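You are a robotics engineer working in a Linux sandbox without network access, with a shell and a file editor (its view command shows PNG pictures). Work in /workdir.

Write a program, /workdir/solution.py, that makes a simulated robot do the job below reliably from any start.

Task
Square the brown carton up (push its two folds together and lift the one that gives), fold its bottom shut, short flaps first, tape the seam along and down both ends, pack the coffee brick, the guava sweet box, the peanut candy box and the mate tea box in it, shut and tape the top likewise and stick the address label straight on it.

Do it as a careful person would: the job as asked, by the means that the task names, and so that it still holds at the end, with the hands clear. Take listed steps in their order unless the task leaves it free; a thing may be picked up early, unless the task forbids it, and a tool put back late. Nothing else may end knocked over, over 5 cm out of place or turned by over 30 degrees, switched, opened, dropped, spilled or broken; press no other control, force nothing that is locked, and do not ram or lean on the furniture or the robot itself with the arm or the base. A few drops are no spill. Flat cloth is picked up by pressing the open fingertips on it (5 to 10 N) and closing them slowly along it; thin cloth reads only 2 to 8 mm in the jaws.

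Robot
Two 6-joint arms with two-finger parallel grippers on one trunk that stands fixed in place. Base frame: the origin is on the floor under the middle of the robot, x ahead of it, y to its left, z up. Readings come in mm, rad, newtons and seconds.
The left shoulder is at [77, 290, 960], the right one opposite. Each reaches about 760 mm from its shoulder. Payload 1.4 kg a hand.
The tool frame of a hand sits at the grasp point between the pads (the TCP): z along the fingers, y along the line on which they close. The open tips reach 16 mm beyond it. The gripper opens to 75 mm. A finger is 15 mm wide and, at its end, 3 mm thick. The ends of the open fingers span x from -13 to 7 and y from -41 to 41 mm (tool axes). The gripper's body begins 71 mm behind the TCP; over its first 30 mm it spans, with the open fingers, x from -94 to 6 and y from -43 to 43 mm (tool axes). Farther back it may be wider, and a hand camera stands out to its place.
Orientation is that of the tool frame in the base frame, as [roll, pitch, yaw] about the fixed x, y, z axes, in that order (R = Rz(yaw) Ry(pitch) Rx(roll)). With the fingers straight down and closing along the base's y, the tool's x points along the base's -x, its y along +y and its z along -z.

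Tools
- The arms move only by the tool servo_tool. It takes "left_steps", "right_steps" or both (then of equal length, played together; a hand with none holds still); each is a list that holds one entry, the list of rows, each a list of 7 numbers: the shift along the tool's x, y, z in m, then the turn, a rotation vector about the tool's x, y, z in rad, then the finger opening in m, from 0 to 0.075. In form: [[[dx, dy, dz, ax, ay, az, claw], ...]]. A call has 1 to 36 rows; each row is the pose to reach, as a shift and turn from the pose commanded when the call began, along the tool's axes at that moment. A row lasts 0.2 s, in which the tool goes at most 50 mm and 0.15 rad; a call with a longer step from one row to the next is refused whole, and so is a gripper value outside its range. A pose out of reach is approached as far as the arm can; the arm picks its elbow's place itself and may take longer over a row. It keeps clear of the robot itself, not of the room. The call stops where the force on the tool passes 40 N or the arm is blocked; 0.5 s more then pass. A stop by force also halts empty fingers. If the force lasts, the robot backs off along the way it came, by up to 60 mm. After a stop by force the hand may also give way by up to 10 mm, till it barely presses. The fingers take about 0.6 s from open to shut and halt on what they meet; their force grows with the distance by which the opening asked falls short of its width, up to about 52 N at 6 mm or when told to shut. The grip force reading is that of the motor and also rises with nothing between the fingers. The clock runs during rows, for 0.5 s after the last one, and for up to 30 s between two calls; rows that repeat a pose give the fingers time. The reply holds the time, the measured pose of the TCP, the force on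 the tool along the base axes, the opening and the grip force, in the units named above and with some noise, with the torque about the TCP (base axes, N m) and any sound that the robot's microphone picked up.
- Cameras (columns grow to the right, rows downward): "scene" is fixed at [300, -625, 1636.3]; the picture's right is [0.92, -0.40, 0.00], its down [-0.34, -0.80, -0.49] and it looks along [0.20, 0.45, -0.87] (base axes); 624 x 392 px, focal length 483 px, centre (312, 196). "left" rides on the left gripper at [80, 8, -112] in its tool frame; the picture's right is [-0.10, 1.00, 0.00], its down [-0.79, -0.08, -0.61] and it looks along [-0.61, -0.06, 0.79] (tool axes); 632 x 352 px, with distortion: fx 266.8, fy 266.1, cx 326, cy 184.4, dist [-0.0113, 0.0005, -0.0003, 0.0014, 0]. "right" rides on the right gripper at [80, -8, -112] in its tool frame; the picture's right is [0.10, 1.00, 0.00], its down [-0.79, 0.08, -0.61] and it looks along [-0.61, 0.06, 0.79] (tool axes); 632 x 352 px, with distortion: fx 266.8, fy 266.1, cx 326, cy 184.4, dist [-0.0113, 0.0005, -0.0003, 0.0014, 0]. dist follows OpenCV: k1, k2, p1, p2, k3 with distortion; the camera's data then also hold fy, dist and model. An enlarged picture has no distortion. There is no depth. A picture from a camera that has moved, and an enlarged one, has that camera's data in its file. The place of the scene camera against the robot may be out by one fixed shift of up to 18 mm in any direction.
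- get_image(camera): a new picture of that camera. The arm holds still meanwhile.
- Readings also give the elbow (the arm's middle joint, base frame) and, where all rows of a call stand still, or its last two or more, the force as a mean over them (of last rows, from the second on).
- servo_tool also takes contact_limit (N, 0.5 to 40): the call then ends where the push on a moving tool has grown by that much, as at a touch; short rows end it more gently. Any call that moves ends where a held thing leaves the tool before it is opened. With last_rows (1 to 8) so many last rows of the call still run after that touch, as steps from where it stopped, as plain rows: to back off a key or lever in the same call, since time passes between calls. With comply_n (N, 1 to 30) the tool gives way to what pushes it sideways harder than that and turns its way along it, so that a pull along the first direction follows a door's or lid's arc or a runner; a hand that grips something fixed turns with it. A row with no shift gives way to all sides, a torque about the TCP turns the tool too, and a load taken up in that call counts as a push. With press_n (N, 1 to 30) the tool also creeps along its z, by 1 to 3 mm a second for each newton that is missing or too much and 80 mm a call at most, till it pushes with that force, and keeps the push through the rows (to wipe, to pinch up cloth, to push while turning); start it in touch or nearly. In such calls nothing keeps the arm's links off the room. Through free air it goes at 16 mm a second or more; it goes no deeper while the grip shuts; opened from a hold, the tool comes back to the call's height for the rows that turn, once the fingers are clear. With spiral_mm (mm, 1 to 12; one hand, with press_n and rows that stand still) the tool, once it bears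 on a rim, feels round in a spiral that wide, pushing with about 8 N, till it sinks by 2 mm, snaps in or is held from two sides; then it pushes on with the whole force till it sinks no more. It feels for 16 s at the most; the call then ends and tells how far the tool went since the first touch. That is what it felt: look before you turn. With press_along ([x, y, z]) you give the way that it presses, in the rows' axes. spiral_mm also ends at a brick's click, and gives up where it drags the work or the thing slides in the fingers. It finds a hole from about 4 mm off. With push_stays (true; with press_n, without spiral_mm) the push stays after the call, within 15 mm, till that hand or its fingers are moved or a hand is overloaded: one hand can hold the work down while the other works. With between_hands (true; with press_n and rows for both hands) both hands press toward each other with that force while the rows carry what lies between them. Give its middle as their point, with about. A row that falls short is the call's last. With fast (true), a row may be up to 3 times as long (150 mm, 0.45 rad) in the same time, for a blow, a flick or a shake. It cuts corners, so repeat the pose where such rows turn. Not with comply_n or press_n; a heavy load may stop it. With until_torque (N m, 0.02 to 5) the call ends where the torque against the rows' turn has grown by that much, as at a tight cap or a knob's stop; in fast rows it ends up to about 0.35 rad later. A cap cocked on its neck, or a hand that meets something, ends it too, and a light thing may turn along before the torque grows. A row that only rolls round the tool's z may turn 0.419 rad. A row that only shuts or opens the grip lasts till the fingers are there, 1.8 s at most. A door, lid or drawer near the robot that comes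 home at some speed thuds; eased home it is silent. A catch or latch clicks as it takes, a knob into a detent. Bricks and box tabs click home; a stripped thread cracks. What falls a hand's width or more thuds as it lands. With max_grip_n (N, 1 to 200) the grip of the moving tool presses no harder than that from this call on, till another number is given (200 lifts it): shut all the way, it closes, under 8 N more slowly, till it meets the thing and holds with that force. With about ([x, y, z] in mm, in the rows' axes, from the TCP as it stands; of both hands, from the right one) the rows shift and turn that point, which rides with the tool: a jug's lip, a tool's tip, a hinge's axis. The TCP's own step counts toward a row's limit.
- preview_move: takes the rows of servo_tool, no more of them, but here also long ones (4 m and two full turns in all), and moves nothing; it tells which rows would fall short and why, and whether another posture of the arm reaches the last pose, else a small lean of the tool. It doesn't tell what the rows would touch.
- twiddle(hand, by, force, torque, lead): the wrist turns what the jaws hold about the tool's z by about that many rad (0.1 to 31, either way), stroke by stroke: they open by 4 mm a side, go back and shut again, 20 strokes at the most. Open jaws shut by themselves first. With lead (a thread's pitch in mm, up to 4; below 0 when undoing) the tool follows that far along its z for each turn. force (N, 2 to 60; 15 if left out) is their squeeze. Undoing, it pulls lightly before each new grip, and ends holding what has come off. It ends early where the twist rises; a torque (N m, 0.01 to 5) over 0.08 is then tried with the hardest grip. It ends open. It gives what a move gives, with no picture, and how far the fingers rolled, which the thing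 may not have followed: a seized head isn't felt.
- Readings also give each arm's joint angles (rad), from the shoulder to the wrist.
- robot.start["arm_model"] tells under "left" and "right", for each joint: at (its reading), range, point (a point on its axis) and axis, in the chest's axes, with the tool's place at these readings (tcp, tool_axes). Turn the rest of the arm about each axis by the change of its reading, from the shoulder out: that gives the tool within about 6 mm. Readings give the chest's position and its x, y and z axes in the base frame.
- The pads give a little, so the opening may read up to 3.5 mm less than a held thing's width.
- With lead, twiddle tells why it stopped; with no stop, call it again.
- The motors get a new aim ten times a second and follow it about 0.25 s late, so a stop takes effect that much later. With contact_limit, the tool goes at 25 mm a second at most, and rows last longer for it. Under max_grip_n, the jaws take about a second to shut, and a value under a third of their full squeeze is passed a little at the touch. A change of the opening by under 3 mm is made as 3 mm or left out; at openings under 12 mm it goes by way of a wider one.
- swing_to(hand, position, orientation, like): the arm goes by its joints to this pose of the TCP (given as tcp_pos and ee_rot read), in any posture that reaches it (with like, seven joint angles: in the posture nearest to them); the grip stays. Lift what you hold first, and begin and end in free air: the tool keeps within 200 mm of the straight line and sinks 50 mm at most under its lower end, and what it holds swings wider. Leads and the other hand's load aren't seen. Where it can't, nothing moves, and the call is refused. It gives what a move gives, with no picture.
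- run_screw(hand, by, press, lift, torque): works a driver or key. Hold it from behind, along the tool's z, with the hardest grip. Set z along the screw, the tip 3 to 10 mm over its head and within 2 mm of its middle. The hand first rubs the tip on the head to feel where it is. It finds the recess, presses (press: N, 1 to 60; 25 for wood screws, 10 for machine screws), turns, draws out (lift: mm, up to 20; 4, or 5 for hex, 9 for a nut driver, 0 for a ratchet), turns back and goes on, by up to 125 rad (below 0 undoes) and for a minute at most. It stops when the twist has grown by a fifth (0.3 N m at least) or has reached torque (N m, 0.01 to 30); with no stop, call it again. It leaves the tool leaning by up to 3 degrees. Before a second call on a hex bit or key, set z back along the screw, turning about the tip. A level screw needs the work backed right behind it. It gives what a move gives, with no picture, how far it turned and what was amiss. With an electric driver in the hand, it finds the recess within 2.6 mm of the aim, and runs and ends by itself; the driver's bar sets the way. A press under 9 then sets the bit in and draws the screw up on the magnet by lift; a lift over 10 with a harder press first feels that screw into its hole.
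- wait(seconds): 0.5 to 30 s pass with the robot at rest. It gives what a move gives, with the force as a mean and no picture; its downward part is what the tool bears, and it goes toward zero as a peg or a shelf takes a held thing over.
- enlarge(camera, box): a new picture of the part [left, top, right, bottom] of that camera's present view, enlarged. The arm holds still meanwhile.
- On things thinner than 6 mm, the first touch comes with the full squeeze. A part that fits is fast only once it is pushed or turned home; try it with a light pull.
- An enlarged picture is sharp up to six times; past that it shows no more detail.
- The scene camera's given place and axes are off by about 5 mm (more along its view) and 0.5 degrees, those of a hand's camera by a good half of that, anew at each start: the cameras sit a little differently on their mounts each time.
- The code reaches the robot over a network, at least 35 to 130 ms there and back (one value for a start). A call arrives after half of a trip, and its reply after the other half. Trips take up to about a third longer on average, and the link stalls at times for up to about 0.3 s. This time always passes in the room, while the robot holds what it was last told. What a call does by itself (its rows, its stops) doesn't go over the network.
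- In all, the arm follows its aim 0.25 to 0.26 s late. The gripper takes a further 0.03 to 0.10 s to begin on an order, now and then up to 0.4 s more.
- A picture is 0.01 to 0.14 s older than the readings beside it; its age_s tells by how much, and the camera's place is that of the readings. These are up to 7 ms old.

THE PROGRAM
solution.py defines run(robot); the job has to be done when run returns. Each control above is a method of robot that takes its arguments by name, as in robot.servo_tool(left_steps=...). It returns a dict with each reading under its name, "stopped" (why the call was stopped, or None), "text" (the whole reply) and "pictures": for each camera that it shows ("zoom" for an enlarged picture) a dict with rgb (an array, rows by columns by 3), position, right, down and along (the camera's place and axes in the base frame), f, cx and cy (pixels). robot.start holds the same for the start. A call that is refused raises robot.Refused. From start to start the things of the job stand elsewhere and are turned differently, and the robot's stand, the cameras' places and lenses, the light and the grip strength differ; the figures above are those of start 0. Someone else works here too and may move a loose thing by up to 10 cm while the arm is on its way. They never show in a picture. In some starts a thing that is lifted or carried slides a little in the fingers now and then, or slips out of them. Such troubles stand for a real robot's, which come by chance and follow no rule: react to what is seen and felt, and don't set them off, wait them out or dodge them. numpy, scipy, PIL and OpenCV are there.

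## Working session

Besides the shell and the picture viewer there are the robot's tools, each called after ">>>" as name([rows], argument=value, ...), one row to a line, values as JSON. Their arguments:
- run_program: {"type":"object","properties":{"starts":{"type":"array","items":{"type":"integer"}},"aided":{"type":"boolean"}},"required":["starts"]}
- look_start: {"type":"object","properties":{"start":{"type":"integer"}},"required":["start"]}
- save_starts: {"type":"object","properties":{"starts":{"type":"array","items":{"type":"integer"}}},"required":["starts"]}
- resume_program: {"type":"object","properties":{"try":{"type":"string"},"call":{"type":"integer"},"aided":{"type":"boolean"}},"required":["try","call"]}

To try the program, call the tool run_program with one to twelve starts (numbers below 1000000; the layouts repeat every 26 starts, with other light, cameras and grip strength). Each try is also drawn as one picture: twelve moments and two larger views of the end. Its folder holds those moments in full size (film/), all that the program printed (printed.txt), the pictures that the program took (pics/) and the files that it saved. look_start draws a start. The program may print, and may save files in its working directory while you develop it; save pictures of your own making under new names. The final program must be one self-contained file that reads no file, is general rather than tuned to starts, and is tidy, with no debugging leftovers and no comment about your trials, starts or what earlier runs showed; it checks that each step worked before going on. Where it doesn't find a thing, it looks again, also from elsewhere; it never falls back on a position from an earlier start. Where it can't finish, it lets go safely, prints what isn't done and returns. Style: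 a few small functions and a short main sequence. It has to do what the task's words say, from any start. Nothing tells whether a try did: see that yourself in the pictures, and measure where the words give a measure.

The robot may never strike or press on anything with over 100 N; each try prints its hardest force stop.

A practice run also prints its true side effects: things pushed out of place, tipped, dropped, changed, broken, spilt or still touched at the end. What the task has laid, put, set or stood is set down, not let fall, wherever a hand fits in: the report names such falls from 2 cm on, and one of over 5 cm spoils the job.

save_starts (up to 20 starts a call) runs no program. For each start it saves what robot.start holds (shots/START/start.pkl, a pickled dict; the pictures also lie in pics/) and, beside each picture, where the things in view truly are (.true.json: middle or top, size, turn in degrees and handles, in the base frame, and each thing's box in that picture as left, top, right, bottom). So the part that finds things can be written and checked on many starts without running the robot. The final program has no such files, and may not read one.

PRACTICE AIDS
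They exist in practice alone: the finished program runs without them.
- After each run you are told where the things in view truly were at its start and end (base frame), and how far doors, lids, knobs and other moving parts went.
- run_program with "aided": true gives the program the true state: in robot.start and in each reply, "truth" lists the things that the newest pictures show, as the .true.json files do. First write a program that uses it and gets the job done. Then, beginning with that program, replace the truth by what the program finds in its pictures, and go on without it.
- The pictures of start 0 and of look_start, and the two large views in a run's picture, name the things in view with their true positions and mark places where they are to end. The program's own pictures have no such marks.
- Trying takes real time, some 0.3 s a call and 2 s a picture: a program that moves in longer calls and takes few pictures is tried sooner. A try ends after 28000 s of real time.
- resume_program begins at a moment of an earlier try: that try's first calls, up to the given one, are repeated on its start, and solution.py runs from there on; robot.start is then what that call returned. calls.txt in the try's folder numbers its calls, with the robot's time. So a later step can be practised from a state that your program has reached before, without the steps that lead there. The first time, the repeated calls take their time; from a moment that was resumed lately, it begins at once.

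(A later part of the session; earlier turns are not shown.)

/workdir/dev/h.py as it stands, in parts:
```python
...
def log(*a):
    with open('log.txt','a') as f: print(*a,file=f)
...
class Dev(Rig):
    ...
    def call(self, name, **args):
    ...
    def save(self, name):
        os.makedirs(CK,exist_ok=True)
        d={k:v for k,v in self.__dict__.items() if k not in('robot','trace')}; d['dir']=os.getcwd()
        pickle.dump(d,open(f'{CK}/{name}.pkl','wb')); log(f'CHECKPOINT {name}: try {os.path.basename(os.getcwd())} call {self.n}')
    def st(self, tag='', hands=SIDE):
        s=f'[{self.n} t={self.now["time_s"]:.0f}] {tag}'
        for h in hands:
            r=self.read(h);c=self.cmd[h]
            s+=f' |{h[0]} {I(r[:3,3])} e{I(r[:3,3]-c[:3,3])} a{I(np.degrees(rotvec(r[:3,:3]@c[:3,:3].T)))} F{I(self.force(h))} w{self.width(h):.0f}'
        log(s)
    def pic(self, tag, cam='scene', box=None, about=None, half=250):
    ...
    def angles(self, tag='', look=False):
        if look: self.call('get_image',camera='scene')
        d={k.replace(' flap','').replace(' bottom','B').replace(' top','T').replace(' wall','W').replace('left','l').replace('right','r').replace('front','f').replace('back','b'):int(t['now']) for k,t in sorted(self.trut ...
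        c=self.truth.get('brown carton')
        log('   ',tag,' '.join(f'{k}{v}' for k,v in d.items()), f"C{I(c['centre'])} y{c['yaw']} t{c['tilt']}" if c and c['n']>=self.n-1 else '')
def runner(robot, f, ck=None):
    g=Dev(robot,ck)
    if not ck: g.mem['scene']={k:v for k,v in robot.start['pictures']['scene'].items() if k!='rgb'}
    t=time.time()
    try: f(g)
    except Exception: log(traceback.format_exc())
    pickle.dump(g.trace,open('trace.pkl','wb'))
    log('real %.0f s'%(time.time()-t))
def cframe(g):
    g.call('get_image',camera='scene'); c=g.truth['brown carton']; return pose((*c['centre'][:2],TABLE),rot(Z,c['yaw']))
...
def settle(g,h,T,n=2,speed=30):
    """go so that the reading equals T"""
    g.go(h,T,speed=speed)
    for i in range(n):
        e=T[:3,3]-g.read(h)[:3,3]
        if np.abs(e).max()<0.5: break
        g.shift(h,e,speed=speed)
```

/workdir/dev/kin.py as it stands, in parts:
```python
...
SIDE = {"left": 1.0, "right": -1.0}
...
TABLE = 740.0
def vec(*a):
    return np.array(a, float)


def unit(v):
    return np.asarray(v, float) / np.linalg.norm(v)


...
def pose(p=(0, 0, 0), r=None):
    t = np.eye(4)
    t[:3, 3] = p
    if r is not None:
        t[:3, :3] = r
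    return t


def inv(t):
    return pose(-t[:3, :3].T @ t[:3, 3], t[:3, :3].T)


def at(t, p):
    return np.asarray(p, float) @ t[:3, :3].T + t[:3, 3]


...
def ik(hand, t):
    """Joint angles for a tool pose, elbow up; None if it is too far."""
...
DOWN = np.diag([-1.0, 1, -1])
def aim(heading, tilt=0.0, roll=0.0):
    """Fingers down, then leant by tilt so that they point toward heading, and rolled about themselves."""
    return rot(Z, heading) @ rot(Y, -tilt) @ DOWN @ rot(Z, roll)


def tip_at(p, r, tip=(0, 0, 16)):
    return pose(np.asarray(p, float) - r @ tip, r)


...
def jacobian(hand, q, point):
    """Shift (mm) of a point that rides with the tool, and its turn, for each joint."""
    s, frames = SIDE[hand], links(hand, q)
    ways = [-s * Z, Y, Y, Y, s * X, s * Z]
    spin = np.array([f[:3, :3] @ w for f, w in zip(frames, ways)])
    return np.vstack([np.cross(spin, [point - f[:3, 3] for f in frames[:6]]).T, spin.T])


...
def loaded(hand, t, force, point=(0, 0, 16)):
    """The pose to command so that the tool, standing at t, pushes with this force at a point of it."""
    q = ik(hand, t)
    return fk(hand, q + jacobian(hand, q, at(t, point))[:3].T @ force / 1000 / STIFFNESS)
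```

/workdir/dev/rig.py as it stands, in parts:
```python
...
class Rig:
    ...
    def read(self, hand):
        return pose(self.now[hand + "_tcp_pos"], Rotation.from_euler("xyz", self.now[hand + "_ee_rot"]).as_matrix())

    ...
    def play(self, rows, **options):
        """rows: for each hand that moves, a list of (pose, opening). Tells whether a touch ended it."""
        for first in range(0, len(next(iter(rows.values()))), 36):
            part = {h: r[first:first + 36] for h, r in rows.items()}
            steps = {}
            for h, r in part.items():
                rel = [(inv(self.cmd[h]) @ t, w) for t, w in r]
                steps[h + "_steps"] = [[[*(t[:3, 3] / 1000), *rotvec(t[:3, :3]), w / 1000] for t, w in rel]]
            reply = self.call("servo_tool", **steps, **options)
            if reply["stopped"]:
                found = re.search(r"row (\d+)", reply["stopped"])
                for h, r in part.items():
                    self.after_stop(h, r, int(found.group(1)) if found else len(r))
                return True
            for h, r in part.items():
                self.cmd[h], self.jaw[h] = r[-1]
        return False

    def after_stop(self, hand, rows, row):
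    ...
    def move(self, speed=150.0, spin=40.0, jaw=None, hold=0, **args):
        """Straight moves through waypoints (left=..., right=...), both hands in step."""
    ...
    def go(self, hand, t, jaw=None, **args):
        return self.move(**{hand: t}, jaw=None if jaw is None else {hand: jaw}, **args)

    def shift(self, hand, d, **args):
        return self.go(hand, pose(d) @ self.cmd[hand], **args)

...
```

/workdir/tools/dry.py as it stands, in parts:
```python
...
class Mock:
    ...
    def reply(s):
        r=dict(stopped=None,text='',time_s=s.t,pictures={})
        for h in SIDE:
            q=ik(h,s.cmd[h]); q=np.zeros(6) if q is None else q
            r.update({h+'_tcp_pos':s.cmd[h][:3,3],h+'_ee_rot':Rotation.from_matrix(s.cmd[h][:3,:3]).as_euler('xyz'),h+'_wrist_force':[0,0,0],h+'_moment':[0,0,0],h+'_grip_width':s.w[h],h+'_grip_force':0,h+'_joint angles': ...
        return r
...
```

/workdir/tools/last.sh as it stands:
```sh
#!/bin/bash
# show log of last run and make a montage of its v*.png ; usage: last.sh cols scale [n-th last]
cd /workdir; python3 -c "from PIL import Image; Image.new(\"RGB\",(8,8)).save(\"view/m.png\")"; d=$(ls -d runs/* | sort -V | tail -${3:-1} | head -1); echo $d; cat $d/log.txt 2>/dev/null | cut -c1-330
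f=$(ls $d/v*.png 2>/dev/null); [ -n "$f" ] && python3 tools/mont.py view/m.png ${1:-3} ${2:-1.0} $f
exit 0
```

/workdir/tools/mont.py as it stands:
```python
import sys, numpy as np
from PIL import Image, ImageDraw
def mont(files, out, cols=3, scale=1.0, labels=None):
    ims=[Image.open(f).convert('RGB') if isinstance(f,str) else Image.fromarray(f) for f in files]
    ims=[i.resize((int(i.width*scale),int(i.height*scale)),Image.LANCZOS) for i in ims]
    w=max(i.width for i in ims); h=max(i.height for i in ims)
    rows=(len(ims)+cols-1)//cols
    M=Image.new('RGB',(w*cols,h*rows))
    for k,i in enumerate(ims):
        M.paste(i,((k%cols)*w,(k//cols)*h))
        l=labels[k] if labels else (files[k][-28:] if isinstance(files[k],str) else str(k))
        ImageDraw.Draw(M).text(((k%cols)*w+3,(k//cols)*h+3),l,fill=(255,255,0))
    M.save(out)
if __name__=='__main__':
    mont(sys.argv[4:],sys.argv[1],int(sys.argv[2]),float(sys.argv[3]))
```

>>> resume_program(try="023_start17", call=44, aided=true)

```text
start 17: the program ran to its end; ended at 71 s after 24 calls; force stops 0; side effects: wj carton right is still touched; wj carton left is still touched; picture: runs/024_start17/film.png
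truly, at the start (base frame, mm): brown carton middle [487.0, -77.0, 742.0], turned -91.0 degrees; coffee brick middle [372.0, 210.0, 764.0], turned -85.0 degrees; brown carton inside top [442.0, -76.0, 818.0], turned -91.0 degrees; guava sweet box middle [378.0, 110.0, 761.0], turned -90.0 degrees; peanut candy box middle [458.0, 214.0, 763.0], turned -88.0 degrees; mate tea box middle [464.0, 115.0, 764.0], turned -84.0 degrees; address label middle [576.0, 105.0, 815.0], turned -91.0 degrees; pantry tray middle [418.0, 162.0, 746.0], turned -87.0 degrees; brown carton left bottom flap middle [403.0, -50.0, 748.0], turned to 0.0 degrees (shut 90.0, open 0.0); brown carton front bottom flap middle [398.0, -75.0, 742.0], turned to 0.0 degrees (shut 90.0, open 0.0); label feeder middle [609.0, 105.0, 777.0], turned -91.0 degrees; brown carton left wall middle [487.0, -52.0, 748.0], turned to 2.0 degrees (shut 90.0, open 0.0); brown carton back bottom flap middle [395.0, -225.0, 751.0], turned to 0.0 degrees (shut 90.0, open 0.0); brown carton right bottom flap middle [398.0, -250.0, 744.0], turned to -0.0 degrees (shut 90.0, open 0.0); brown carton left top flap middle [572.0, -54.0, 748.0], turned to 0.0 degrees (shut 90.0, open 0.0); brown carton back wall middle [484.0, -227.0, 751.0], turned to 178.0 degrees (shut 90.0, open 0.0)
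truly, at the end (base frame, mm): brown carton middle [466.0, -151.0, 784.0], turned -93.0 degrees; coffee brick middle [372.0, 210.0, 764.0], turned -85.0 degrees; guava sweet box middle [378.0, 110.0, 761.0], turned -90.0 degrees; peanut candy box middle [458.0, 214.0, 763.0], turned -88.0 degrees; mate tea box middle [464.0, 115.0, 764.0], turned -84.0 degrees; address label middle [576.0, 105.0, 815.0], turned -91.0 degrees; brown carton right wall middle [459.0, -281.0, 892.0], turned to 33.8 degrees (shut 90.0, open 0.0); brown carton right bottom flap middle [374.0, -276.0, 892.0], turned to 0.0 degrees (shut 90.0, open 0.0); brown carton left wall middle [469.0, -97.0, 809.0], turned to 33.8 degrees (shut 90.0, open 0.0); brown carton back wall middle [462.0, -226.0, 917.0], turned to 146.2 degrees (shut 90.0, open 0.0); brown carton left bottom flap middle [384.0, -93.0, 809.0], turned to 0.0 degrees (shut 90.0, open 0.0); brown carton back bottom flap middle [373.0, -222.0, 917.0], turned to 0.0 degrees (shut 90.0, open 0.0); brown carton left top flap middle [553.0, -101.0, 809.0], turned to 0.0 degrees (shut 90.0, open 0.0); brown carton back top flap middle [551.0, -231.0, 917.0], turned to 0.0 degrees (shut 90.0, open 0.0); pantry tray middle [418.0, 162.0, 746.0], turned -87.0 degrees; label feeder middle [609.0, 105.0, 777.0], turned -91.0 degrees
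truly, parts that move: brown carton left bottom flap turns from 90 (shut) to 0 (open) degrees: 0 at the start, 0 to 0 on the way, 0 at the end; brown carton front bottom flap turns from 90 (shut) to 0 (open) degrees: 0 at the start, 0 to 0 on the way, 0 at the end; brown carton left wall turns from 90 (shut) to 0 (open) degrees: 2 at the start, 2 to 60.7 on the way, 33.8 at the end; brown carton back bottom flap turns from 90 (shut) to 0 (open) degrees: 0 at the start, 0 to 0 on the way, 0 at the end; brown carton right bottom flap turns from 90 (shut) to 0 (open) degrees: -0 at the start, -0 to -0 on the way, 0 at the end; brown carton left top flap turns from 90 (shut) to 0 (open) degrees: 0 at the start, 0 to 0 on the way, 0 at the end; brown carton back wall turns from 90 (shut) to 0 (open) degrees: 178 at the start, 119.3 to 178 on the way, 146.2 at the end; brown carton right wall turns from 90 (shut) to 0 (open) degrees: 2 at the start, 2 to 60.7 on the way, 33.8 at the end
```

```bash
cd /workdir && tools/last.sh 2 0.9
```

```text
runs/024_start17
[242.8 -11.7   9.8] [-88.5 -15.4   5.7]
[45 t=52] 7 |l (452,-57,758) e(0,37,-24) a(10,0,1) F(4,19,6) w0 |r (430,-409,765) e(0,-51,-36) a(-15,-5,7) F(-1,-25,0) w0
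     bB0 bW174 fB0 lB0 lT0 lW5 rB0 rT0 rW5 C(461,-160,742) y-94.0 t0
[47 t=53] 10 |l (452,-55,757) e(-1,27,-15) a(7,0,1) F(4,16,7) w0 |r (432,-410,770) e(2,-40,-28) a(-11,-4,5) F(0,-17,-1) w0
     bB0 bW172 fB0 lB0 lT0 lW7 rB0 rT0 rW7 C(462,-159,742) y-93.0 t0
[49 t=54] 15 |l (453,-53,756) e(-1,19,-8) a(5,1,1) F(-3,14,4) w0 |r (432,-408,783) e(2,-31,-21) a(-9,-4,4) F(1,-15,0) w0
     bB0 bW167 fB0 lB0 lT0 lW12 rB0 rT0 rW12 C(462,-159,742) y-93.0 t0
[51 t=55] 25 |l (454,-51,756) e(-2,12,-3) a(3,1,0) F(-3,9,2) w0 |r (435,-402,806) e(4,-24,-16) a(-7,-3,3) F(0,-11,1) w0
     bB0 bW157 fB0 lB0 lT0 lW22 rB0 rT0 rW22 C(463,-159,742) y-93.0 t0
[53 t=57] 40 |l (454,-50,755) e(-2,9,0) a(2,1,0) F(4,8,7) w0 |r (434,-377,842) e(1,-14,-9) a(-4,-1,2) F(2,-6,2) w0
     bB0 bW139 fB0 lB0 lT0 lW40 rB0 rT0 rW40 C(464,-159,742) y-94.0 t0
[55 t=59] 60 |l (454,-50,755) e(-2,6,1) a(1,1,0) F(-3,6,4) w0 |r (433,-333,878) e(-3,-6,-5) a(-2,0,1) F(2,-4,-1) w0
     bB0 bW119 fB0 lB0 lT0 lW60 rB0 rT0 rW60 C(462,-160,745) y-94.0 t1
[57 t=60] 75 |l (454,-50,755) e(-2,5,2) a(1,1,0) F(-4,5,3) w0 |r (436,-297,894) e(-2,-3,-3) a(-1,0,1) F(2,-2,1) w0
     bB0 bW135 fB0 lB0 lT0 lW45 rB0 rT0 rW45 C(464,-154,777) y-94.0 t20
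[59 t=62] 90 |l (454,-50,755) e(-2,5,2) a(1,1,0) F(2,4,5) w0 |r (439,-260,898) e(-2,-3,-3) a(-1,0,1) F(2,-2,1) w0
     bB0 bW141 fB0 lB0 lT0 lW38 rB0 rT0 rW38 C(465,-145,797) y-94.0 t33
CHECKPOINT sq2: try 024_start17 call 63
     bB0 bT0 bW146 fB0 lB0 lT0 lW33 rB0 rT0 rW33 C(466,-151,784) y-93.0 t25
     bB0 bT0 bW146 fB0 lB0 lT0 lW33 rB0 rT0 rW33 C(466,-151,784) y-93.0 t25
real 30 s
```

View /workdir/view/m.png

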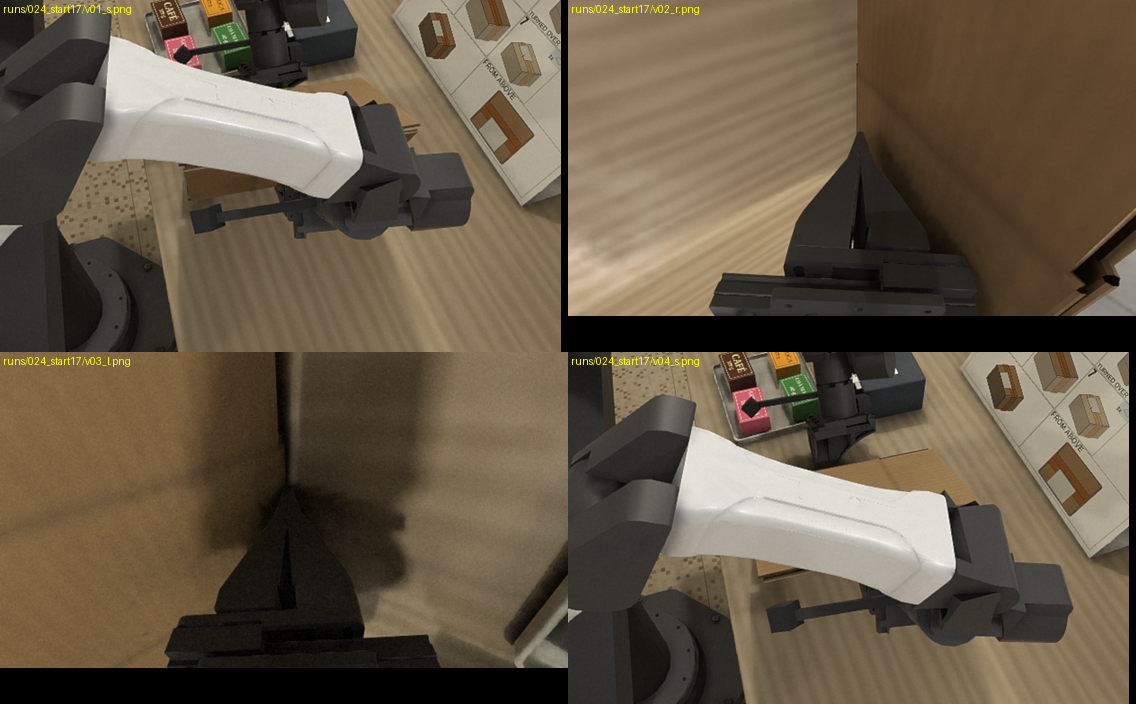

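```bash
cd /workdir && cat > solution.py <<'E'
import sys; sys.path.insert(0,'/workdir/dev')
from h import *
def main(g):
    C=g.mem['C']; ex=C[:3,0]; g.mem['skip']=['label feeder']; yaw=-94
    Lr=g.read('left'); J=30
    def R(t): return aim(yaw+180,t,90)
    s=-np.sign(R(37)[2,1]); low=vec(0,s*J/2,16); up=vec(0,-s*J/2,16)
    g.go('right',tip_at(at(C,(275,-10,25)),R(37),low),jaw=J)
    settle(g,'right',tip_at(at(C,(268,-10,7.5)),R(37),low),n=3); g.shift('right',-ex*24,speed=30); g.pic('r','right',box=[226,80,426,220])
    R0=g.read('right'); P=lambda: at(g.read('right'),low); p0=P(); fix=0; log(at(inv(C),p0))
    for k in (8,14,20,26,31,35):
        T=pose(Z*(k*.25+fix))@R0
        g.move(left=loaded('left',Lr,ex*k-Z*4),right=loaded('right',T,-ex*k,low),speed=30); fix+=0.7*(p0[2]+k*.25-P()[2])
        g.st(f'{k} {P()[2]:.1f}'); g.angles(look=True) if k>10 else 0
        if g.truth['left wall']['now']>3.5: break
    B=p0-ex*151-Z*5
    def force(a): return min(k,150/a+3)
    def way(a): return ex*np.cos(np.radians(a))+Z*np.sin(np.radians(a))
    for a in (7,10,15,25,40,55,70,85):
        d=unit(ex*200+150*way(a)); t=np.interp(a,(15,60),(37,15)); r=np.interp(a,(30,70),(150,146))
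        g.move(left=loaded('left',Lr,ex*force(a)-Z*4),right=loaded('right',tip_at(B+r*way(a),R(t),low),-d*force(a)-Z*np.interp(a,(40,70),(0,5)),low),speed=50)
        if a>30: g.st(a); g.angles(look=True)
    g.pic('r','right'); g.save('sq2')
    g.go('left',pose(-ex*40+Z*20)@Lr); g.go('left',tip_at((380,150,920),DOWN)); g.angles(look=True)
    B=at(g.read('right'),up)-150*way(g.truth['left wall']['now'])
    for top in (110,120,130):
        g.go('right',[loaded('right',tip_at(B+150*way(a),R(15),up),-way(a)*7-ex*2,up) for a in range(90,top+1,10)],speed=50); g.st(top,['right']); g.angles(look=True)
        if top==120: g.pic('l','left')
        g.go('right',[loaded('right',tip_at(B+150*way(a),R(15),up),-way(a)*5,up) for a in range(top,85,-10)],speed=50); g.angles(look=True)
        T=g.cmd['right'].copy(); g.shift('right',Z*30+ex*20,speed=50); g.angles('free',look=True); a=g.truth['left wall']['now']
        if a>86: break
        c=g.truth['brown carton']; B=vec(*c['centre'])+ex*(100-25)+Z*5+C[:3,1]*-10
        g.go('right',[tip_at(B+175*way(a),R(15),up),loaded('right',tip_at(B+150*way(a),R(15),up),-way(a)*7,up)],speed=50)
    g.pic('s',about=at(C,(0,0,70))); g.save('sq3')
def run(robot): runner(robot,main,'sq0')
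E
python3 tools/dry.py 17 sq0
```

```text
!! near 56 left feeder -9
Traceback (most recent call last):
  File "/workdir/dev/h.py", line 76, in runner
    try: f(g)
         ~^^^
  File "/workdir/solution.py", line 27, in main
    g.go('right',[loaded('right',tip_at(B+150*way(a),R(15),up),-way(a)*7-ex*2,up) for a in range(90,top+1,10)],speed=50); g.st(top,['right']); g.angles(look=True)
                  ~~~~~~^^^^^^^^^^^^^^^^^^^^^^^^^^^^^^^^^^^^^^^^^^^^^^^^^^^^^^^^^
  File "/workdir/dev/kin.py", line 163, in loaded
    return fk(hand, q + jacobian(hand, q, at(t, point))[:3].T @ force / 1000 / STIFFNESS)
                        ~~~~~~~~^^^^^^^^^^^^^^^^^^^^^^^
  File "/workdir/dev/kin.py", line 151, in jacobian
    s, frames = SIDE[hand], links(hand, q)
                            ~~~~~^^^^^^^^^
  File "/workdir/dev/kin.py", line 66, in links
    d = np.degrees(q)
TypeError: loop of ufunc does not support argument 0 of type NoneType which has no callable degrees method

real 0 s

dry ok, sim time 24
```

```bash
cd /workdir && sed -i "s/150\*way(g.truth\['left wall'\]\['now'\])/150*way(85 if DRY else g.truth['left wall']['now'])/; s/a=g.truth\['left wall'\]\['now'\]$/a=88 if DRY else g.truth['left wall']['now']/; s/g.go('left',pose(-ex\*40+Z\*20)@Lr)/g.go('left',[pose(-ex*12+Z*60)@Lr,pose(-ex*40+Z*110)@Lr])/" solution.py && python3 tools/dry.py 17 sq0
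```

```text
dry ok, sim time 30
```

>>> resume_program(try="022_start17", call=27, aided=true)

```text
start 17: the program ran to its end; ended at 63 s after 28 calls; force stops 1, the hardest at 45 N; side effects: wj carton right is still touched; wj carton back is still touched; wj carton left is still touched; picture: runs/025_start17/film.png
truly, at the start (base frame, mm): brown carton middle [487.0, -77.0, 742.0], turned -91.0 degrees; coffee brick middle [372.0, 210.0, 764.0], turned -85.0 degrees; brown carton inside top [442.0, -76.0, 818.0], turned -91.0 degrees; guava sweet box middle [378.0, 110.0, 761.0], turned -90.0 degrees; peanut candy box middle [458.0, 214.0, 763.0], turned -88.0 degrees; mate tea box middle [464.0, 115.0, 764.0], turned -84.0 degrees; address label middle [576.0, 105.0, 815.0], turned -91.0 degrees; pantry tray middle [418.0, 162.0, 746.0], turned -87.0 degrees; brown carton left bottom flap middle [403.0, -50.0, 748.0], turned to 0.0 degrees (shut 90.0, open 0.0); brown carton front bottom flap middle [398.0, -75.0, 742.0], turned to 0.0 degrees (shut 90.0, open 0.0); label feeder middle [609.0, 105.0, 777.0], turned -91.0 degrees; brown carton left wall middle [487.0, -52.0, 748.0], turned to 2.0 degrees (shut 90.0, open 0.0); brown carton back bottom flap middle [395.0, -225.0, 751.0], turned to 0.0 degrees (shut 90.0, open 0.0); brown carton right bottom flap middle [398.0, -250.0, 744.0], turned to -0.0 degrees (shut 90.0, open 0.0); brown carton left top flap middle [572.0, -54.0, 748.0], turned to 0.0 degrees (shut 90.0, open 0.0); brown carton back wall middle [484.0, -227.0, 751.0], turned to 178.0 degrees (shut 90.0, open 0.0)
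truly, at the end (base frame, mm): brown carton middle [460.0, -135.0, 782.0], turned -95.0 degrees; coffee brick middle [372.0, 210.0, 764.0], turned -85.0 degrees; peanut candy box middle [458.0, 214.0, 763.0], turned -88.0 degrees; mate tea box middle [464.0, 115.0, 764.0], turned -84.0 degrees; address label middle [576.0, 105.0, 815.0], turned -91.0 degrees; brown carton right wall middle [446.0, -295.0, 853.0], turned to 2.0 degrees (shut 90.0, open 0.0); brown carton left wall middle [462.0, -110.0, 778.0], turned to 2.0 degrees (shut 90.0, open 0.0); brown carton back wall middle [448.0, -269.0, 849.0], turned to 178.0 degrees (shut 90.0, open 0.0); brown carton right bottom flap middle [361.0, -288.0, 851.0], turned to 0.0 degrees (shut 90.0, open 0.0); brown carton left bottom flap middle [377.0, -103.0, 776.0], turned to -0.5 degrees (shut 90.0, open 0.0); brown carton back bottom flap middle [359.0, -262.0, 847.0], turned to 0.0 degrees (shut 90.0, open 0.0); brown carton right top flap middle [530.0, -301.0, 856.0], turned to 0.0 degrees (shut 90.0, open 0.0); brown carton left top flap middle [546.0, -116.0, 781.0], turned to -0.1 degrees (shut 90.0, open 0.0); brown carton front bottom flap middle [371.0, -128.0, 780.0], turned to 0.9 degrees (shut 90.0, open 0.0); brown carton back top flap middle [536.0, -276.0, 852.0], turned to 0.0 degrees (shut 90.0, open 0.0); pantry tray middle [418.0, 162.0, 746.0], turned -87.0 degrees
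truly, parts that move: brown carton left bottom flap turns from 90 (shut) to 0 (open) degrees: 0 at the start, -0.5 to 0 on the way, -0.5 at the end; brown carton front bottom flap turns from 90 (shut) to 0 (open) degrees: 0 at the start, 0 to 0.9 on the way, 0.9 at the end; brown carton left wall turns from 90 (shut) to 0 (open) degrees: 2 at the start, 2 to 2 on the way, 2 at the end; brown carton back bottom flap turns from 90 (shut) to 0 (open) degrees: 0 at the start, 0 to 0 on the way, 0 at the end; brown carton right bottom flap turns from 90 (shut) to 0 (open) degrees: -0 at the start, -0 to -0 on the way, 0 at the end; brown carton left top flap turns from 90 (shut) to 0 (open) degrees: 0 at the start, -0.1 to 0 on the way, -0.1 at the end; brown carton back wall turns from 90 (shut) to 0 (open) degrees: 178 at the start, 178 to 178 on the way, 178 at the end; brown carton right wall turns from 90 (shut) to 0 (open) degrees: 2 at the start, 2 to 2 on the way, 2 at the end
```

```bash
cd /workdir && tools/last.sh 2 0.8
```

```text
runs/025_start17
[247.5 -13.3   2. ]
[33 t=45] 8 744.6 |l (455,-53,755) e(1,11,-3) a(2,0,0) F(1,7,6) w0 |r (430,-401,766) e(2,-17,-10) a(-5,-2,2) F(-3,-4,0) w30
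[34 t=46] 14 746.4 |l (454,-56,756) e(0,20,-10) a(5,0,0) F(0,9,1) w0 |r (430,-396,768) e(1,-26,-18) a(-8,-3,4) F(-2,-7,0) w30
     bB0 bT0 bW178 fB0 lB0 lT0 lW2 rB0 rT0 rW2 C(462,-163,746) y-94.0 t2
  # 36 STOP stopped in row 1 (right hand): the held thing left the tool; the commanded pose is now the measured one
[36 t=47] 20 748.1 |l (455,-54,755) e(-1,3,4) a(6,0,0) F(0,2,3) w0 |r (429,-397,770) e(2,-3,4) a(-7,-4,5) F(-1,-1,-2) w33
     bB0 bT0 bW178 fB0 lB0 lT0 lW2 rB0 rW2 C(463,-163,745) y-94.0 t2
[38 t=50] 26 755.6 |l (452,-56,760) e(1,43,-26) a(17,-1,1) F(-3,22,0) w0 |r (429,-385,777) e(-1,-40,-29) a(-19,-8,10) F(0,-22,-1) w31
     bB0 bT0 bW178 fB0 lB0 lT0 lW2 rB0 rW2 C(461,-158,748) y-94.0 t4
[40 t=52] 31 753.5 |l (450,-57,760) e(2,50,-34) a(20,-2,2) F(8,24,6) w0 |r (430,-384,775) e(-1,-48,-36) a(-22,-10,12) F(-3,-24,2) w31
     bB0 bT0 bW178 fB0 lB0 lT0 lW2 rB0 rW2 C(462,-157,748) y-94.0 t3
[42 t=53] 35 752.3 |l (450,-59,760) e(4,56,-40) a(22,-2,2) F(1,28,0) w0 |r (431,-383,774) e(-1,-55,-43) a(-25,-11,13) F(-3,-26,2) w32
     bB0 bT0 bW178 fB0 lB0 lT0 lW2 rB0 rW2 C(462,-158,747) y-94.0 t3
[48 t=59] 40 |l (452,-45,756) e(-3,16,0) a(9,0,0) F(3,8,8) w0 |r (424,-362,852) e(-8,-16,-6) a(-13,-5,7) F(1,-17,7) w32
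     bB0 bT0 bW178 fB0 lB0 lT0 lW2 rB0 rW2 C(460,-147,770) y-95.0 t17
[50 t=60] 55 |l (452,-42,756) e(-3,17,1) a(9,0,0) F(-2,12,6) w0 |r (427,-350,871) e(-9,-33,-6) a(-18,-4,7) F(1,-23,12) w34
     bB0 bT0 bW178 fB0 lB0 lT0 lW2 rB0 rT0 rW2 C(460,-142,776) y-94.0 t20
[52 t=62] 70 |l (452,-40,755) e(-3,18,2) a(9,0,-1) F(-1,12,8) w0 |r (427,-339,886) e(-12,-54,-4) a(-24,-4,8) F(-1,-30,15) w34
     bB0 bT0 bW178 fB0 lB0 lT0 lW2 rB0 rT0 rW2 C(460,-138,780) y-95.0 t22
  # 54 STOP stopped in row 4 (right hand): the force on the tool passed its limit at 45 N (the readings are from after the
[54 t=63] hard stop |l (453,-36,756) e(-2,22,2) a(10,0,-1) F(2,4,5) w0 |r (424,-339,895) e(-15,-54,4) a(-29,-3,8) F(0,-5,3) w34
Traceback (most recent call last):
  File "/workdir/dev/h.py", line 76, in runner
    try: f(g)
         ~^^^
  File "solution.py", line 21, in main
    g.move(left=loaded('left',Lr,ex*force(a)-Z*4),right=loaded('right',tip_at(B+r*way(a),R(t),low),-d*force(a)-Z*np.interp(a,(40,70),(0,5)),low),speed=50)
    ~~~~~~^^^^^^^^^^^^^^^^^^^^^^^^^^^^^^^^^^^^^^^^^^^^^^^^^^^^^^^^^^^^^^^^^^^^^^^^^^^^^^^^^^^^^^^^^^^^^^^^^^^^^^^^^^^^^^^^^^^^^^^^^^^^^^^^^^^^^^^^^^^^^^^^
  File "/workdir/dev/rig.py", line 80, in move
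    return self.play(rows, **args)
           ~~~~~~~~~^^^^^^^^^^^^^^
  File "/workdir/dev/rig.py", line 46, in play
    reply = self.call("servo_tool", **steps, **options)
  File "/workdir/dev/h.py", line 32, in call
    if 'passed its limit' in r['stopped'] and not self.mem.get('tough'): self.st('hard stop'); self.pic('stop'); raise SystemError('hard stop')
                                                                                                                 ^^^^^^^^^^^^^^^^^^^^^^^^^^^^^^
SystemError: hard stop

real 37 s
```

View /workdir/view/m.png

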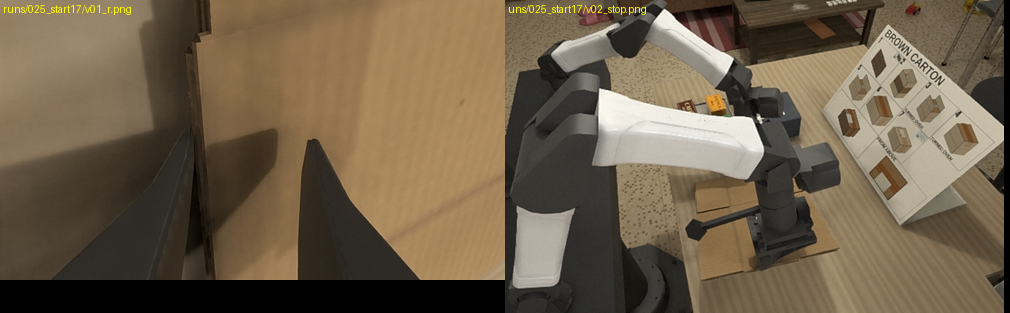

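```bash
cd /workdir && python3 - <<'E'
import sys,pickle,glob; sys.path.insert(0,'/workdir/dev')
from kin import *
import matplotlib
E
cat > tools/fitk.py <<'E'
import sys,pickle,glob; sys.path.insert(0,'/workdir/dev')
from kin import *
np.set_printoptions(precision=2,suppress=True,linewidth=150)
D={h:[] for h in SIDE}
for f in glob.glob('runs/*/trace.pkl'):
    seen=set()
    for d in pickle.load(open(f,'rb')):
        n=d['now']
        if n.get('stopped') or n['time_s'] in seen: continue
        seen.add(n['time_s'])
        for h in SIDE:
            q=np.delete(np.array(n[h+'_joint angles']),2); qc=ik(h,d['cmd'][h])
            if qc is None: continue
            J=jacobian(h,q,np.array(n[h+'_tcp_pos']))
            tau=J[:3].T@np.array(n[h+'_wrist_force'])/1000+J[3:].T@np.array(n[h+'_moment'])
            D[h].append(np.r_[q-qc,tau])
for h in SIDE:
    A=np.array(D[h]); print(h,len(A))
    for j in range(6):
        X_=np.c_[A[:,j],np.ones(len(A))]; c=np.linalg.lstsq(X_,A[:,6+j],rcond=None)[0]
        print(j,'k %.1f b %.2f'%tuple(c),'res %.2f'%np.std(A[:,6+j]-X_@c),'range dq',np.degrees([A[:,j].min(),A[:,j].max()]))
E
python3 tools/fitk.py
```

```text
left 40
0 k 166.4 b -2.82 res 3.40 range dq [-1.8   0.79]
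1 k 45.1 b -0.85 res 1.50 range dq [-0.5   1.26]
2 k -5.7 b 0.49 res 1.37 range dq [-5.14  0.63]
3 k 4.4 b 0.62 res 0.64 range dq [ 0.05 17.67]
4 k 9.9 b -0.11 res 0.36 range dq [-0.33 18.78]
5 k 9.0 b -0.02 res 0.07 range dq [-7.4  -0.16]
right 40
0 k -20.0 b -3.75 res 3.67 range dq [-1.69  2.96]
1 k 16.0 b -0.64 res 0.94 range dq [-6.78  0.49]
2 k -11.5 b -1.11 res 1.23 range dq [-0.74  9.54]
3 k 7.4 b -0.20 res 0.68 range dq [-15.     0.86]
4 k 10.6 b 0.06 res 0.36 range dq [-0.3  23.97]
5 k 9.4 b -0.01 res 0.08 range dq [-7.14  0.68]Traceback (most recent call last):
  File "<stdin>", line 3, in <module>
ModuleNotFoundError: No module named 'matplotlib'
```

```bash
cd /workdir && sed -i "s#glob.glob('runs/\*/trace.pkl')#[f for a in sys.argv[1:] for f in glob.glob(f'runs/{a}*/trace.pkl')]#" tools/fitk.py && python3 tools/fitk.py 023 024; grep -n "" runs/025_start17/calls.txt | sed -n 34,38p | cut -c1-400
```

```text
left 23
0 k 416.9 b 1.13 res 0.88 range dq [-1.8  -0.23]
1 k -10.9 b -1.13 res 1.20 range dq [-0.5   0.11]
2 k 91.1 b -0.07 res 1.02 range dq [-0.26  0.63]
3 k 4.5 b 0.65 res 0.51 range dq [0.05 9.41]
4 k 13.9 b -0.12 res 0.14 range dq [-0.33 11.07]
5 k 8.9 b -0.02 res 0.07 range dq [-5.89 -0.16]
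right 23
0 k 338.9 b -0.06 res 0.64 range dq [-1.69  0.09]
1 k 21.8 b -0.81 res 0.87 range dq [-0.36  0.49]
2 k 152.8 b -1.00 res 1.30 range dq [-0.74  0.31]
3 k 14.9 b -0.08 res 0.47 range dq [-10.05   0.86]
4 k 13.7 b -0.04 res 0.17 range dq [-0.21 15.87]
5 k 9.6 b -0.01 res 0.08 range dq [-6.1   0.68]
34:34 45.9 s servo_tool
35:35 46.0 s get_image
36:36 47.1 s servo_tool
37:37 47.2 s get_image
38:38 50.1 s servo_tool
```

```bash
cd /workdir && sed -i 's/STIFFNESS = .*/STIFFNESS = vec(330, 300, 300, 15.5, 14, 9.5)/' dev/kin.py && python3 - <<'E'
s=open('/workdir/dev/rig.py').read()
s=s.replace("""                for h, r in part.items():
                    self.after_stop(h, r, int(found.group(1)) if found else len(r))""","""                for h, r in part.items():
                    self.after_stop(h, r, int(found.group(1)) if found else len(r))
                    if "now the measured one" in reply["stopped"]:
                        self.cmd[h] = self.read(h)""")
open('/workdir/dev/rig.py','w').write(s)
E
cat > solution.py <<'E'
import sys; sys.path.insert(0,'/workdir/dev')
from h import *
def main(g):
    C=g.mem['C']; ex=C[:3,0]; g.mem['skip']=['label feeder']; yaw=-94
    for name,Rr,J,tl in (('gauge',aim(yaw+180,37,90),8,30),('gauge11',aim(yaw+180,37,90),11,30),('closed',aim(yaw+180,37,90),0,30),('back25',aim(yaw+180,25),0,30),('back10',aim(yaw+180,10),0,30)):
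        g.move(left=pose(-ex*10+Z*15)@g.cmd['left'],right=pose(ex*15+Z*30)@g.cmd['right'])
        if not DRY: C=cframe(g)
        Rl=aim(yaw,tl,-90); low=vec(0,-np.sign(Rr[2,1])*J/2,16)
        g.move(left=tip_at(at(C,(-112,0,15)),Rl),right=tip_at(at(C,(268,0,25)),Rr,low),jaw=dict(right=J))
        g.move(left=tip_at(at(C,(-112,0,-1)),Rl),right=tip_at(at(C,(262,0,-1)),Rr,low),speed=30)
        g.move(left=tip_at(at(C,(-92,0,-1)),Rl),right=tip_at(at(C,(246,0,-1)),Rr,low),speed=30); g.st(name); g.pic(name,'right',box=[226,80,426,220])
        R0=g.read('right'); Lr=g.read('left'); s=''
        for k in (6,10,14,18,22,26,30,34):
            g.move(left=loaded('left',Lr,ex*k*1.15-Z*4),right=loaded('right',pose(Z*(k*.4))@R0,-ex*k*1.15,low),speed=30)
            g.call('get_image',camera='scene'); a=g.truth['left wall']['now']; s+=f" {k}:F{-g.force('right')@ex*-1:.0f} a{a:.1f} z{g.truth['brown carton']['centre'][2]:.0f}"
            if a>3: break
        log(s)
        g.move(left=Lr,right=pose(Z*2)@R0,speed=40)
def run(robot): runner(robot,main,'sq0')
E
python3 tools/dry.py 17 sq0
```

```text
!! near 30 left feeder 6
!! near 52 left feeder 6
!! near 74 left feeder 6
!! near 96 left feeder 6
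!! near 118 left feeder 6
dry ok, sim time 93
```

>>> resume_program(try="022_start17", call=27, aided=true)

```text
start 17: the program ran to its end; ended at 118 s after 90 calls; force stops 1, the hardest at 40 N; side effects: wj carton is still touched; wj carton back is still touched; picture: runs/026_start17/film.png
truly, at the start (base frame, mm): brown carton middle [487.0, -77.0, 742.0], turned -91.0 degrees; coffee brick middle [372.0, 210.0, 764.0], turned -85.0 degrees; brown carton inside top [442.0, -76.0, 818.0], turned -91.0 degrees; guava sweet box middle [378.0, 110.0, 761.0], turned -90.0 degrees; peanut candy box middle [458.0, 214.0, 763.0], turned -88.0 degrees; mate tea box middle [464.0, 115.0, 764.0], turned -84.0 degrees; address label middle [576.0, 105.0, 815.0], turned -91.0 degrees; pantry tray middle [418.0, 162.0, 746.0], turned -87.0 degrees; brown carton left bottom flap middle [403.0, -50.0, 748.0], turned to 0.0 degrees (shut 90.0, open 0.0); brown carton front bottom flap middle [398.0, -75.0, 742.0], turned to 0.0 degrees (shut 90.0, open 0.0); label feeder middle [609.0, 105.0, 777.0], turned -91.0 degrees; brown carton left wall middle [487.0, -52.0, 748.0], turned to 2.0 degrees (shut 90.0, open 0.0); brown carton back bottom flap middle [395.0, -225.0, 751.0], turned to 0.0 degrees (shut 90.0, open 0.0); brown carton right bottom flap middle [398.0, -250.0, 744.0], turned to -0.0 degrees (shut 90.0, open 0.0); brown carton left top flap middle [572.0, -54.0, 748.0], turned to 0.0 degrees (shut 90.0, open 0.0); brown carton back wall middle [484.0, -227.0, 751.0], turned to 178.0 degrees (shut 90.0, open 0.0)
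truly, at the end (base frame, mm): brown carton middle [436.0, -166.0, 742.0], turned -105.0 degrees; coffee brick middle [372.0, 210.0, 764.0], turned -85.0 degrees; brown carton inside top [393.0, -155.0, 819.0], turned -105.0 degrees; guava sweet box middle [378.0, 110.0, 761.0], turned -90.0 degrees; peanut candy box middle [458.0, 214.0, 763.0], turned -88.0 degrees; mate tea box middle [464.0, 115.0, 764.0], turned -84.0 degrees; brown carton left wall middle [442.0, -142.0, 748.0], turned to 2.0 degrees (shut 90.0, open 0.0); brown carton right wall middle [392.0, -336.0, 744.0], turned to 2.0 degrees (shut 90.0, open 0.0); brown carton right top flap middle [474.0, -357.0, 744.0], turned to 0.1 degrees (shut 90.0, open 0.0); brown carton back wall middle [398.0, -311.0, 751.0], turned to 178.0 degrees (shut 90.0, open 0.0); brown carton left top flap middle [524.0, -163.0, 748.0], turned to 0.0 degrees (shut 90.0, open 0.0); brown carton left bottom flap middle [360.0, -120.0, 748.0], turned to 0.0 degrees (shut 90.0, open 0.0); brown carton back top flap middle [484.0, -333.0, 751.0], turned to 0.0 degrees (shut 90.0, open 0.0); brown carton front top flap middle [522.0, -188.0, 742.0], turned to 0.3 degrees (shut 90.0, open 0.0); brown carton front bottom flap middle [350.0, -144.0, 742.0], turned to 0.2 degrees (shut 90.0, open 0.0); brown carton right bottom flap middle [310.0, -314.0, 744.0], turned to 0.0 degrees (shut 90.0, open 0.0)
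truly, parts that move: brown carton left bottom flap turns from 90 (shut) to 0 (open) degrees: 0 at the start, 0 to 0 on the way, 0 at the end; brown carton front bottom flap turns from 90 (shut) to 0 (open) degrees: 0 at the start, 0 to 0.2 on the way, 0.2 at the end; brown carton left wall turns from 90 (shut) to 0 (open) degrees: 2 at the start, 2 to 8 on the way, 2 at the end; brown carton back bottom flap turns from 90 (shut) to 0 (open) degrees: 0 at the start, 0 to 0 on the way, -0 at the end; brown carton right bottom flap turns from 90 (shut) to 0 (open) degrees: -0 at the start, -0 to -0 on the way, 0 at the end; brown carton left top flap turns from 90 (shut) to 0 (open) degrees: 0 at the start, 0 to 0 on the way, 0 at the end; brown carton back wall turns from 90 (shut) to 0 (open) degrees: 178 at the start, 172 to 178 on the way, 178 at the end; brown carton right wall turns from 90 (shut) to 0 (open) degrees: 2 at the start, 2 to 8 on the way, 2 at the end
```

```bash
cd /workdir && tools/last.sh 3 0.6
```

```text
runs/026_start17
[32 t=43] gauge |l (466,-58,755) e(2,3,2) a(0,-1,-1) F(-3,5,2) w0 |r (444,-424,756) e(-1,-11,2) a(-2,-1,1) F(0,-10,10) w8
 6:F4 a2.0 z742 10:F13 a2.0 z742 14:F16 a2.6 z742 18:F20 a3.1 z742
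[47 t=57] gauge11 |l (465,-58,755) e(1,7,2) a(1,0,0) F(-3,7,4) w0 |r (444,-425,757) e(-2,-11,2) a(-2,0,1) F(1,-11,10) w11
 6:F8 a2.0 z742 10:F9 a2.0 z742 14:F14 a2.2 z742 18:F18 a2.9 z742 22:F21 a3.8 z742
[64 t=72] closed |l (466,-60,755) e(1,4,2) a(0,0,-1) F(-4,6,3) w0 |r (444,-427,754) e(-2,-8,2) a(-1,0,1) F(2,-8,6) w0
 6:F6 a2.0 z742 10:F11 a2.0 z742 14:F14 a2.0 z743 18:F19 a2.0 z743 22:F19 a2.0 z744 26:F28 a2.0 z744 30:F27 a8.0 z742
[85 t=93] back25 |l (464,-65,755) e(0,3,2) a(0,0,-1) F(-4,5,3) w0 |r (445,-433,757) e(-1,-13,3) a(-3,0,0) F(0,-7,10) w0
 6:F3 a2.0 z742 10:F10 a2.0 z742 14:F12 a2.0 z742 18:F15 a2.0 z743 22:F21 a2.0 z743 26:F25 a2.0 z744 30:F27 a5.5 z742
[106 t=111] back10 |l (461,-61,755) e(1,5,2) a(1,0,-1) F(-4,6,4) w0 |r (411,-423,756) e(-1,-11,1) a(-3,1,0) F(0,-5,2) w0
  # 116 STOP stopped in row 3 (left hand): the force on the tool passed its limit at 40 N (the readings are from after the 
[116 t=118] hard stop |l (464,-62,756) e(4,43,-23) a(11,-1,2) F(-1,4,2) w0 |r (402,-420,763) e(-4,-55,1) a(-15,2,0) F(0,-3,1) w0
Traceback (most recent call last):
  File "/workdir/dev/h.py", line 76, in runner
    try: f(g)
         ~^^^
  File "solution.py", line 14, in main
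    g.move(left=loaded('left',Lr,ex*k*1.15-Z*4),right=loaded('right',pose(Z*(k*.4))@R0,-ex*k*1.15,low),speed=30)
    ~~~~~~^^^^^^^^^^^^^^^^^^^^^^^^^^^^^^^^^^^^^^^^^^^^^^^^^^^^^^^^^^^^^^^^^^^^^^^^^^^^^^^^^^^^^^^^^^^^^^^^^^^^^^
  File "/workdir/dev/rig.py", line 82, in move
    return self.play(rows, **args)
           ~~~~~~~~~^^^^^^^^^^^^^^
  File "/workdir/dev/rig.py", line 46, in play
    reply = self.call("servo_tool", **steps, **options)
  File "/workdir/dev/h.py", line 32, in call
    if 'passed its limit' in r['stopped'] and not self.mem.get('tough'): self.st('hard stop'); self.pic('stop'); raise SystemError('hard stop')
                                                                                                                 ^^^^^^^^^^^^^^^^^^^^^^^^^^^^^^
SystemError: hard stop

real 98 s
```

View /workdir/view/m.png

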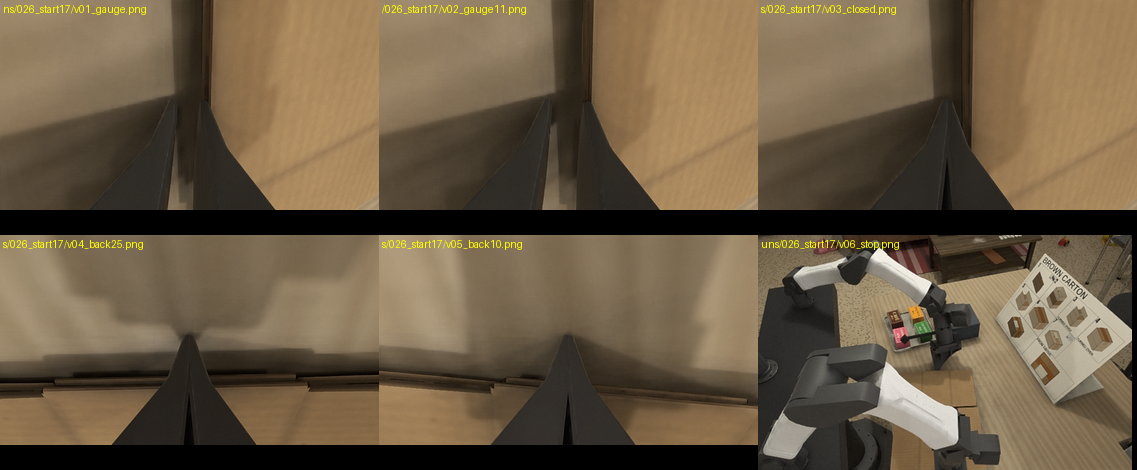

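```bash
cd /workdir
cat > solution.py <<'E'
import sys; sys.path.insert(0,'/workdir/dev')
from h import *
def main(g):
    C=g.mem['C']; ex=C[:3,0]; g.mem['skip']=['label feeder']; yaw=-94
    Rr=aim(yaw+180,37,90); J=9; Rl=aim(yaw,30,-90); low=vec(0,-np.sign(Rr[2,1])*J/2,16); up=vec(0,np.sign(Rr[2,1])*(J/2+3.5),16)
    g.move(left=tip_at(at(C,(-112,0,15)),Rl),right=tip_at(at(C,(272,0,25)),Rr,low),jaw=dict(right=J))
    g.move(left=tip_at(at(C,(-112,0,-1)),Rl),right=tip_at(at(C,(266,0,-1)),Rr,low),speed=30)
    g.move(left=tip_at(at(C,(-92,0,-1)),Rl),right=tip_at(at(C,(250,0,-1)),Rr,low),speed=30); g.st()
    R0=g.read('right'); Lr=g.read('left')
    g.move(left=loaded('left',Lr,ex*10-Z*4),right=loaded('right',pose(Z*3)@R0,-ex*10,up),speed=30); g.st()
    p0=at(g.read('right'),up); p0[2]=TABLE+9; B=p0-ex*150-Z*5; log(at(inv(C),p0))
    def force(a): return min(24,200/a+4)
    def way(a): return ex*np.cos(np.radians(a))+Z*np.sin(np.radians(a))
    def R(a): return aim(yaw+180,np.interp(a,(15,60),(37,25)),90)
    for a in (6,10,15,25,40,55,70,80,90):
        d=unit(ex*200+150*way(a))
        g.move(left=loaded('left',Lr,ex*force(a)-Z*4),right=loaded('right',tip_at(B+150*way(a),R(a),up),-d*force(a)-Z*np.interp(a,(40,70),(0,3)),up),speed=50)
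        if a>20: g.st(a); g.angles(look=True)
    g.pic('r','right',box=[226,80,426,220]); g.save('sq2')
    g.go('left',[pose(-ex*12+Z*60)@Lr,pose(-ex*40+Z*110)@Lr]); g.go('left',tip_at((380,150,920),DOWN)); g.angles(look=True)
    for top in (100,110,120,130):
        g.go('right',loaded('right',tip_at(B+150*way(top),R(90),up),-way(top)*7-ex*2,up),speed=50); g.st(top,['right']); g.angles(look=True)
    g.pic('l','left'); g.pic('r','right',box=[226,80,426,220])
    g.go('right',[loaded('right',tip_at(B+150*way(a),R(90),up),-way(a)*4,up) for a in range(top,85,-10)],speed=50); g.angles(look=True)
    g.shift('right',Z*30+ex*20,speed=50); g.angles('free',look=True); g.call('wait',seconds=10); g.angles('free',look=True)
    g.pic('s',about=at(C,(0,0,70))); g.save('sq3')
def run(robot): runner(robot,main,'sq0')
E
python3 tools/dry.py 17 sq0
```

```text
!! near 29 left feeder 6
dry ok, sim time 39
```

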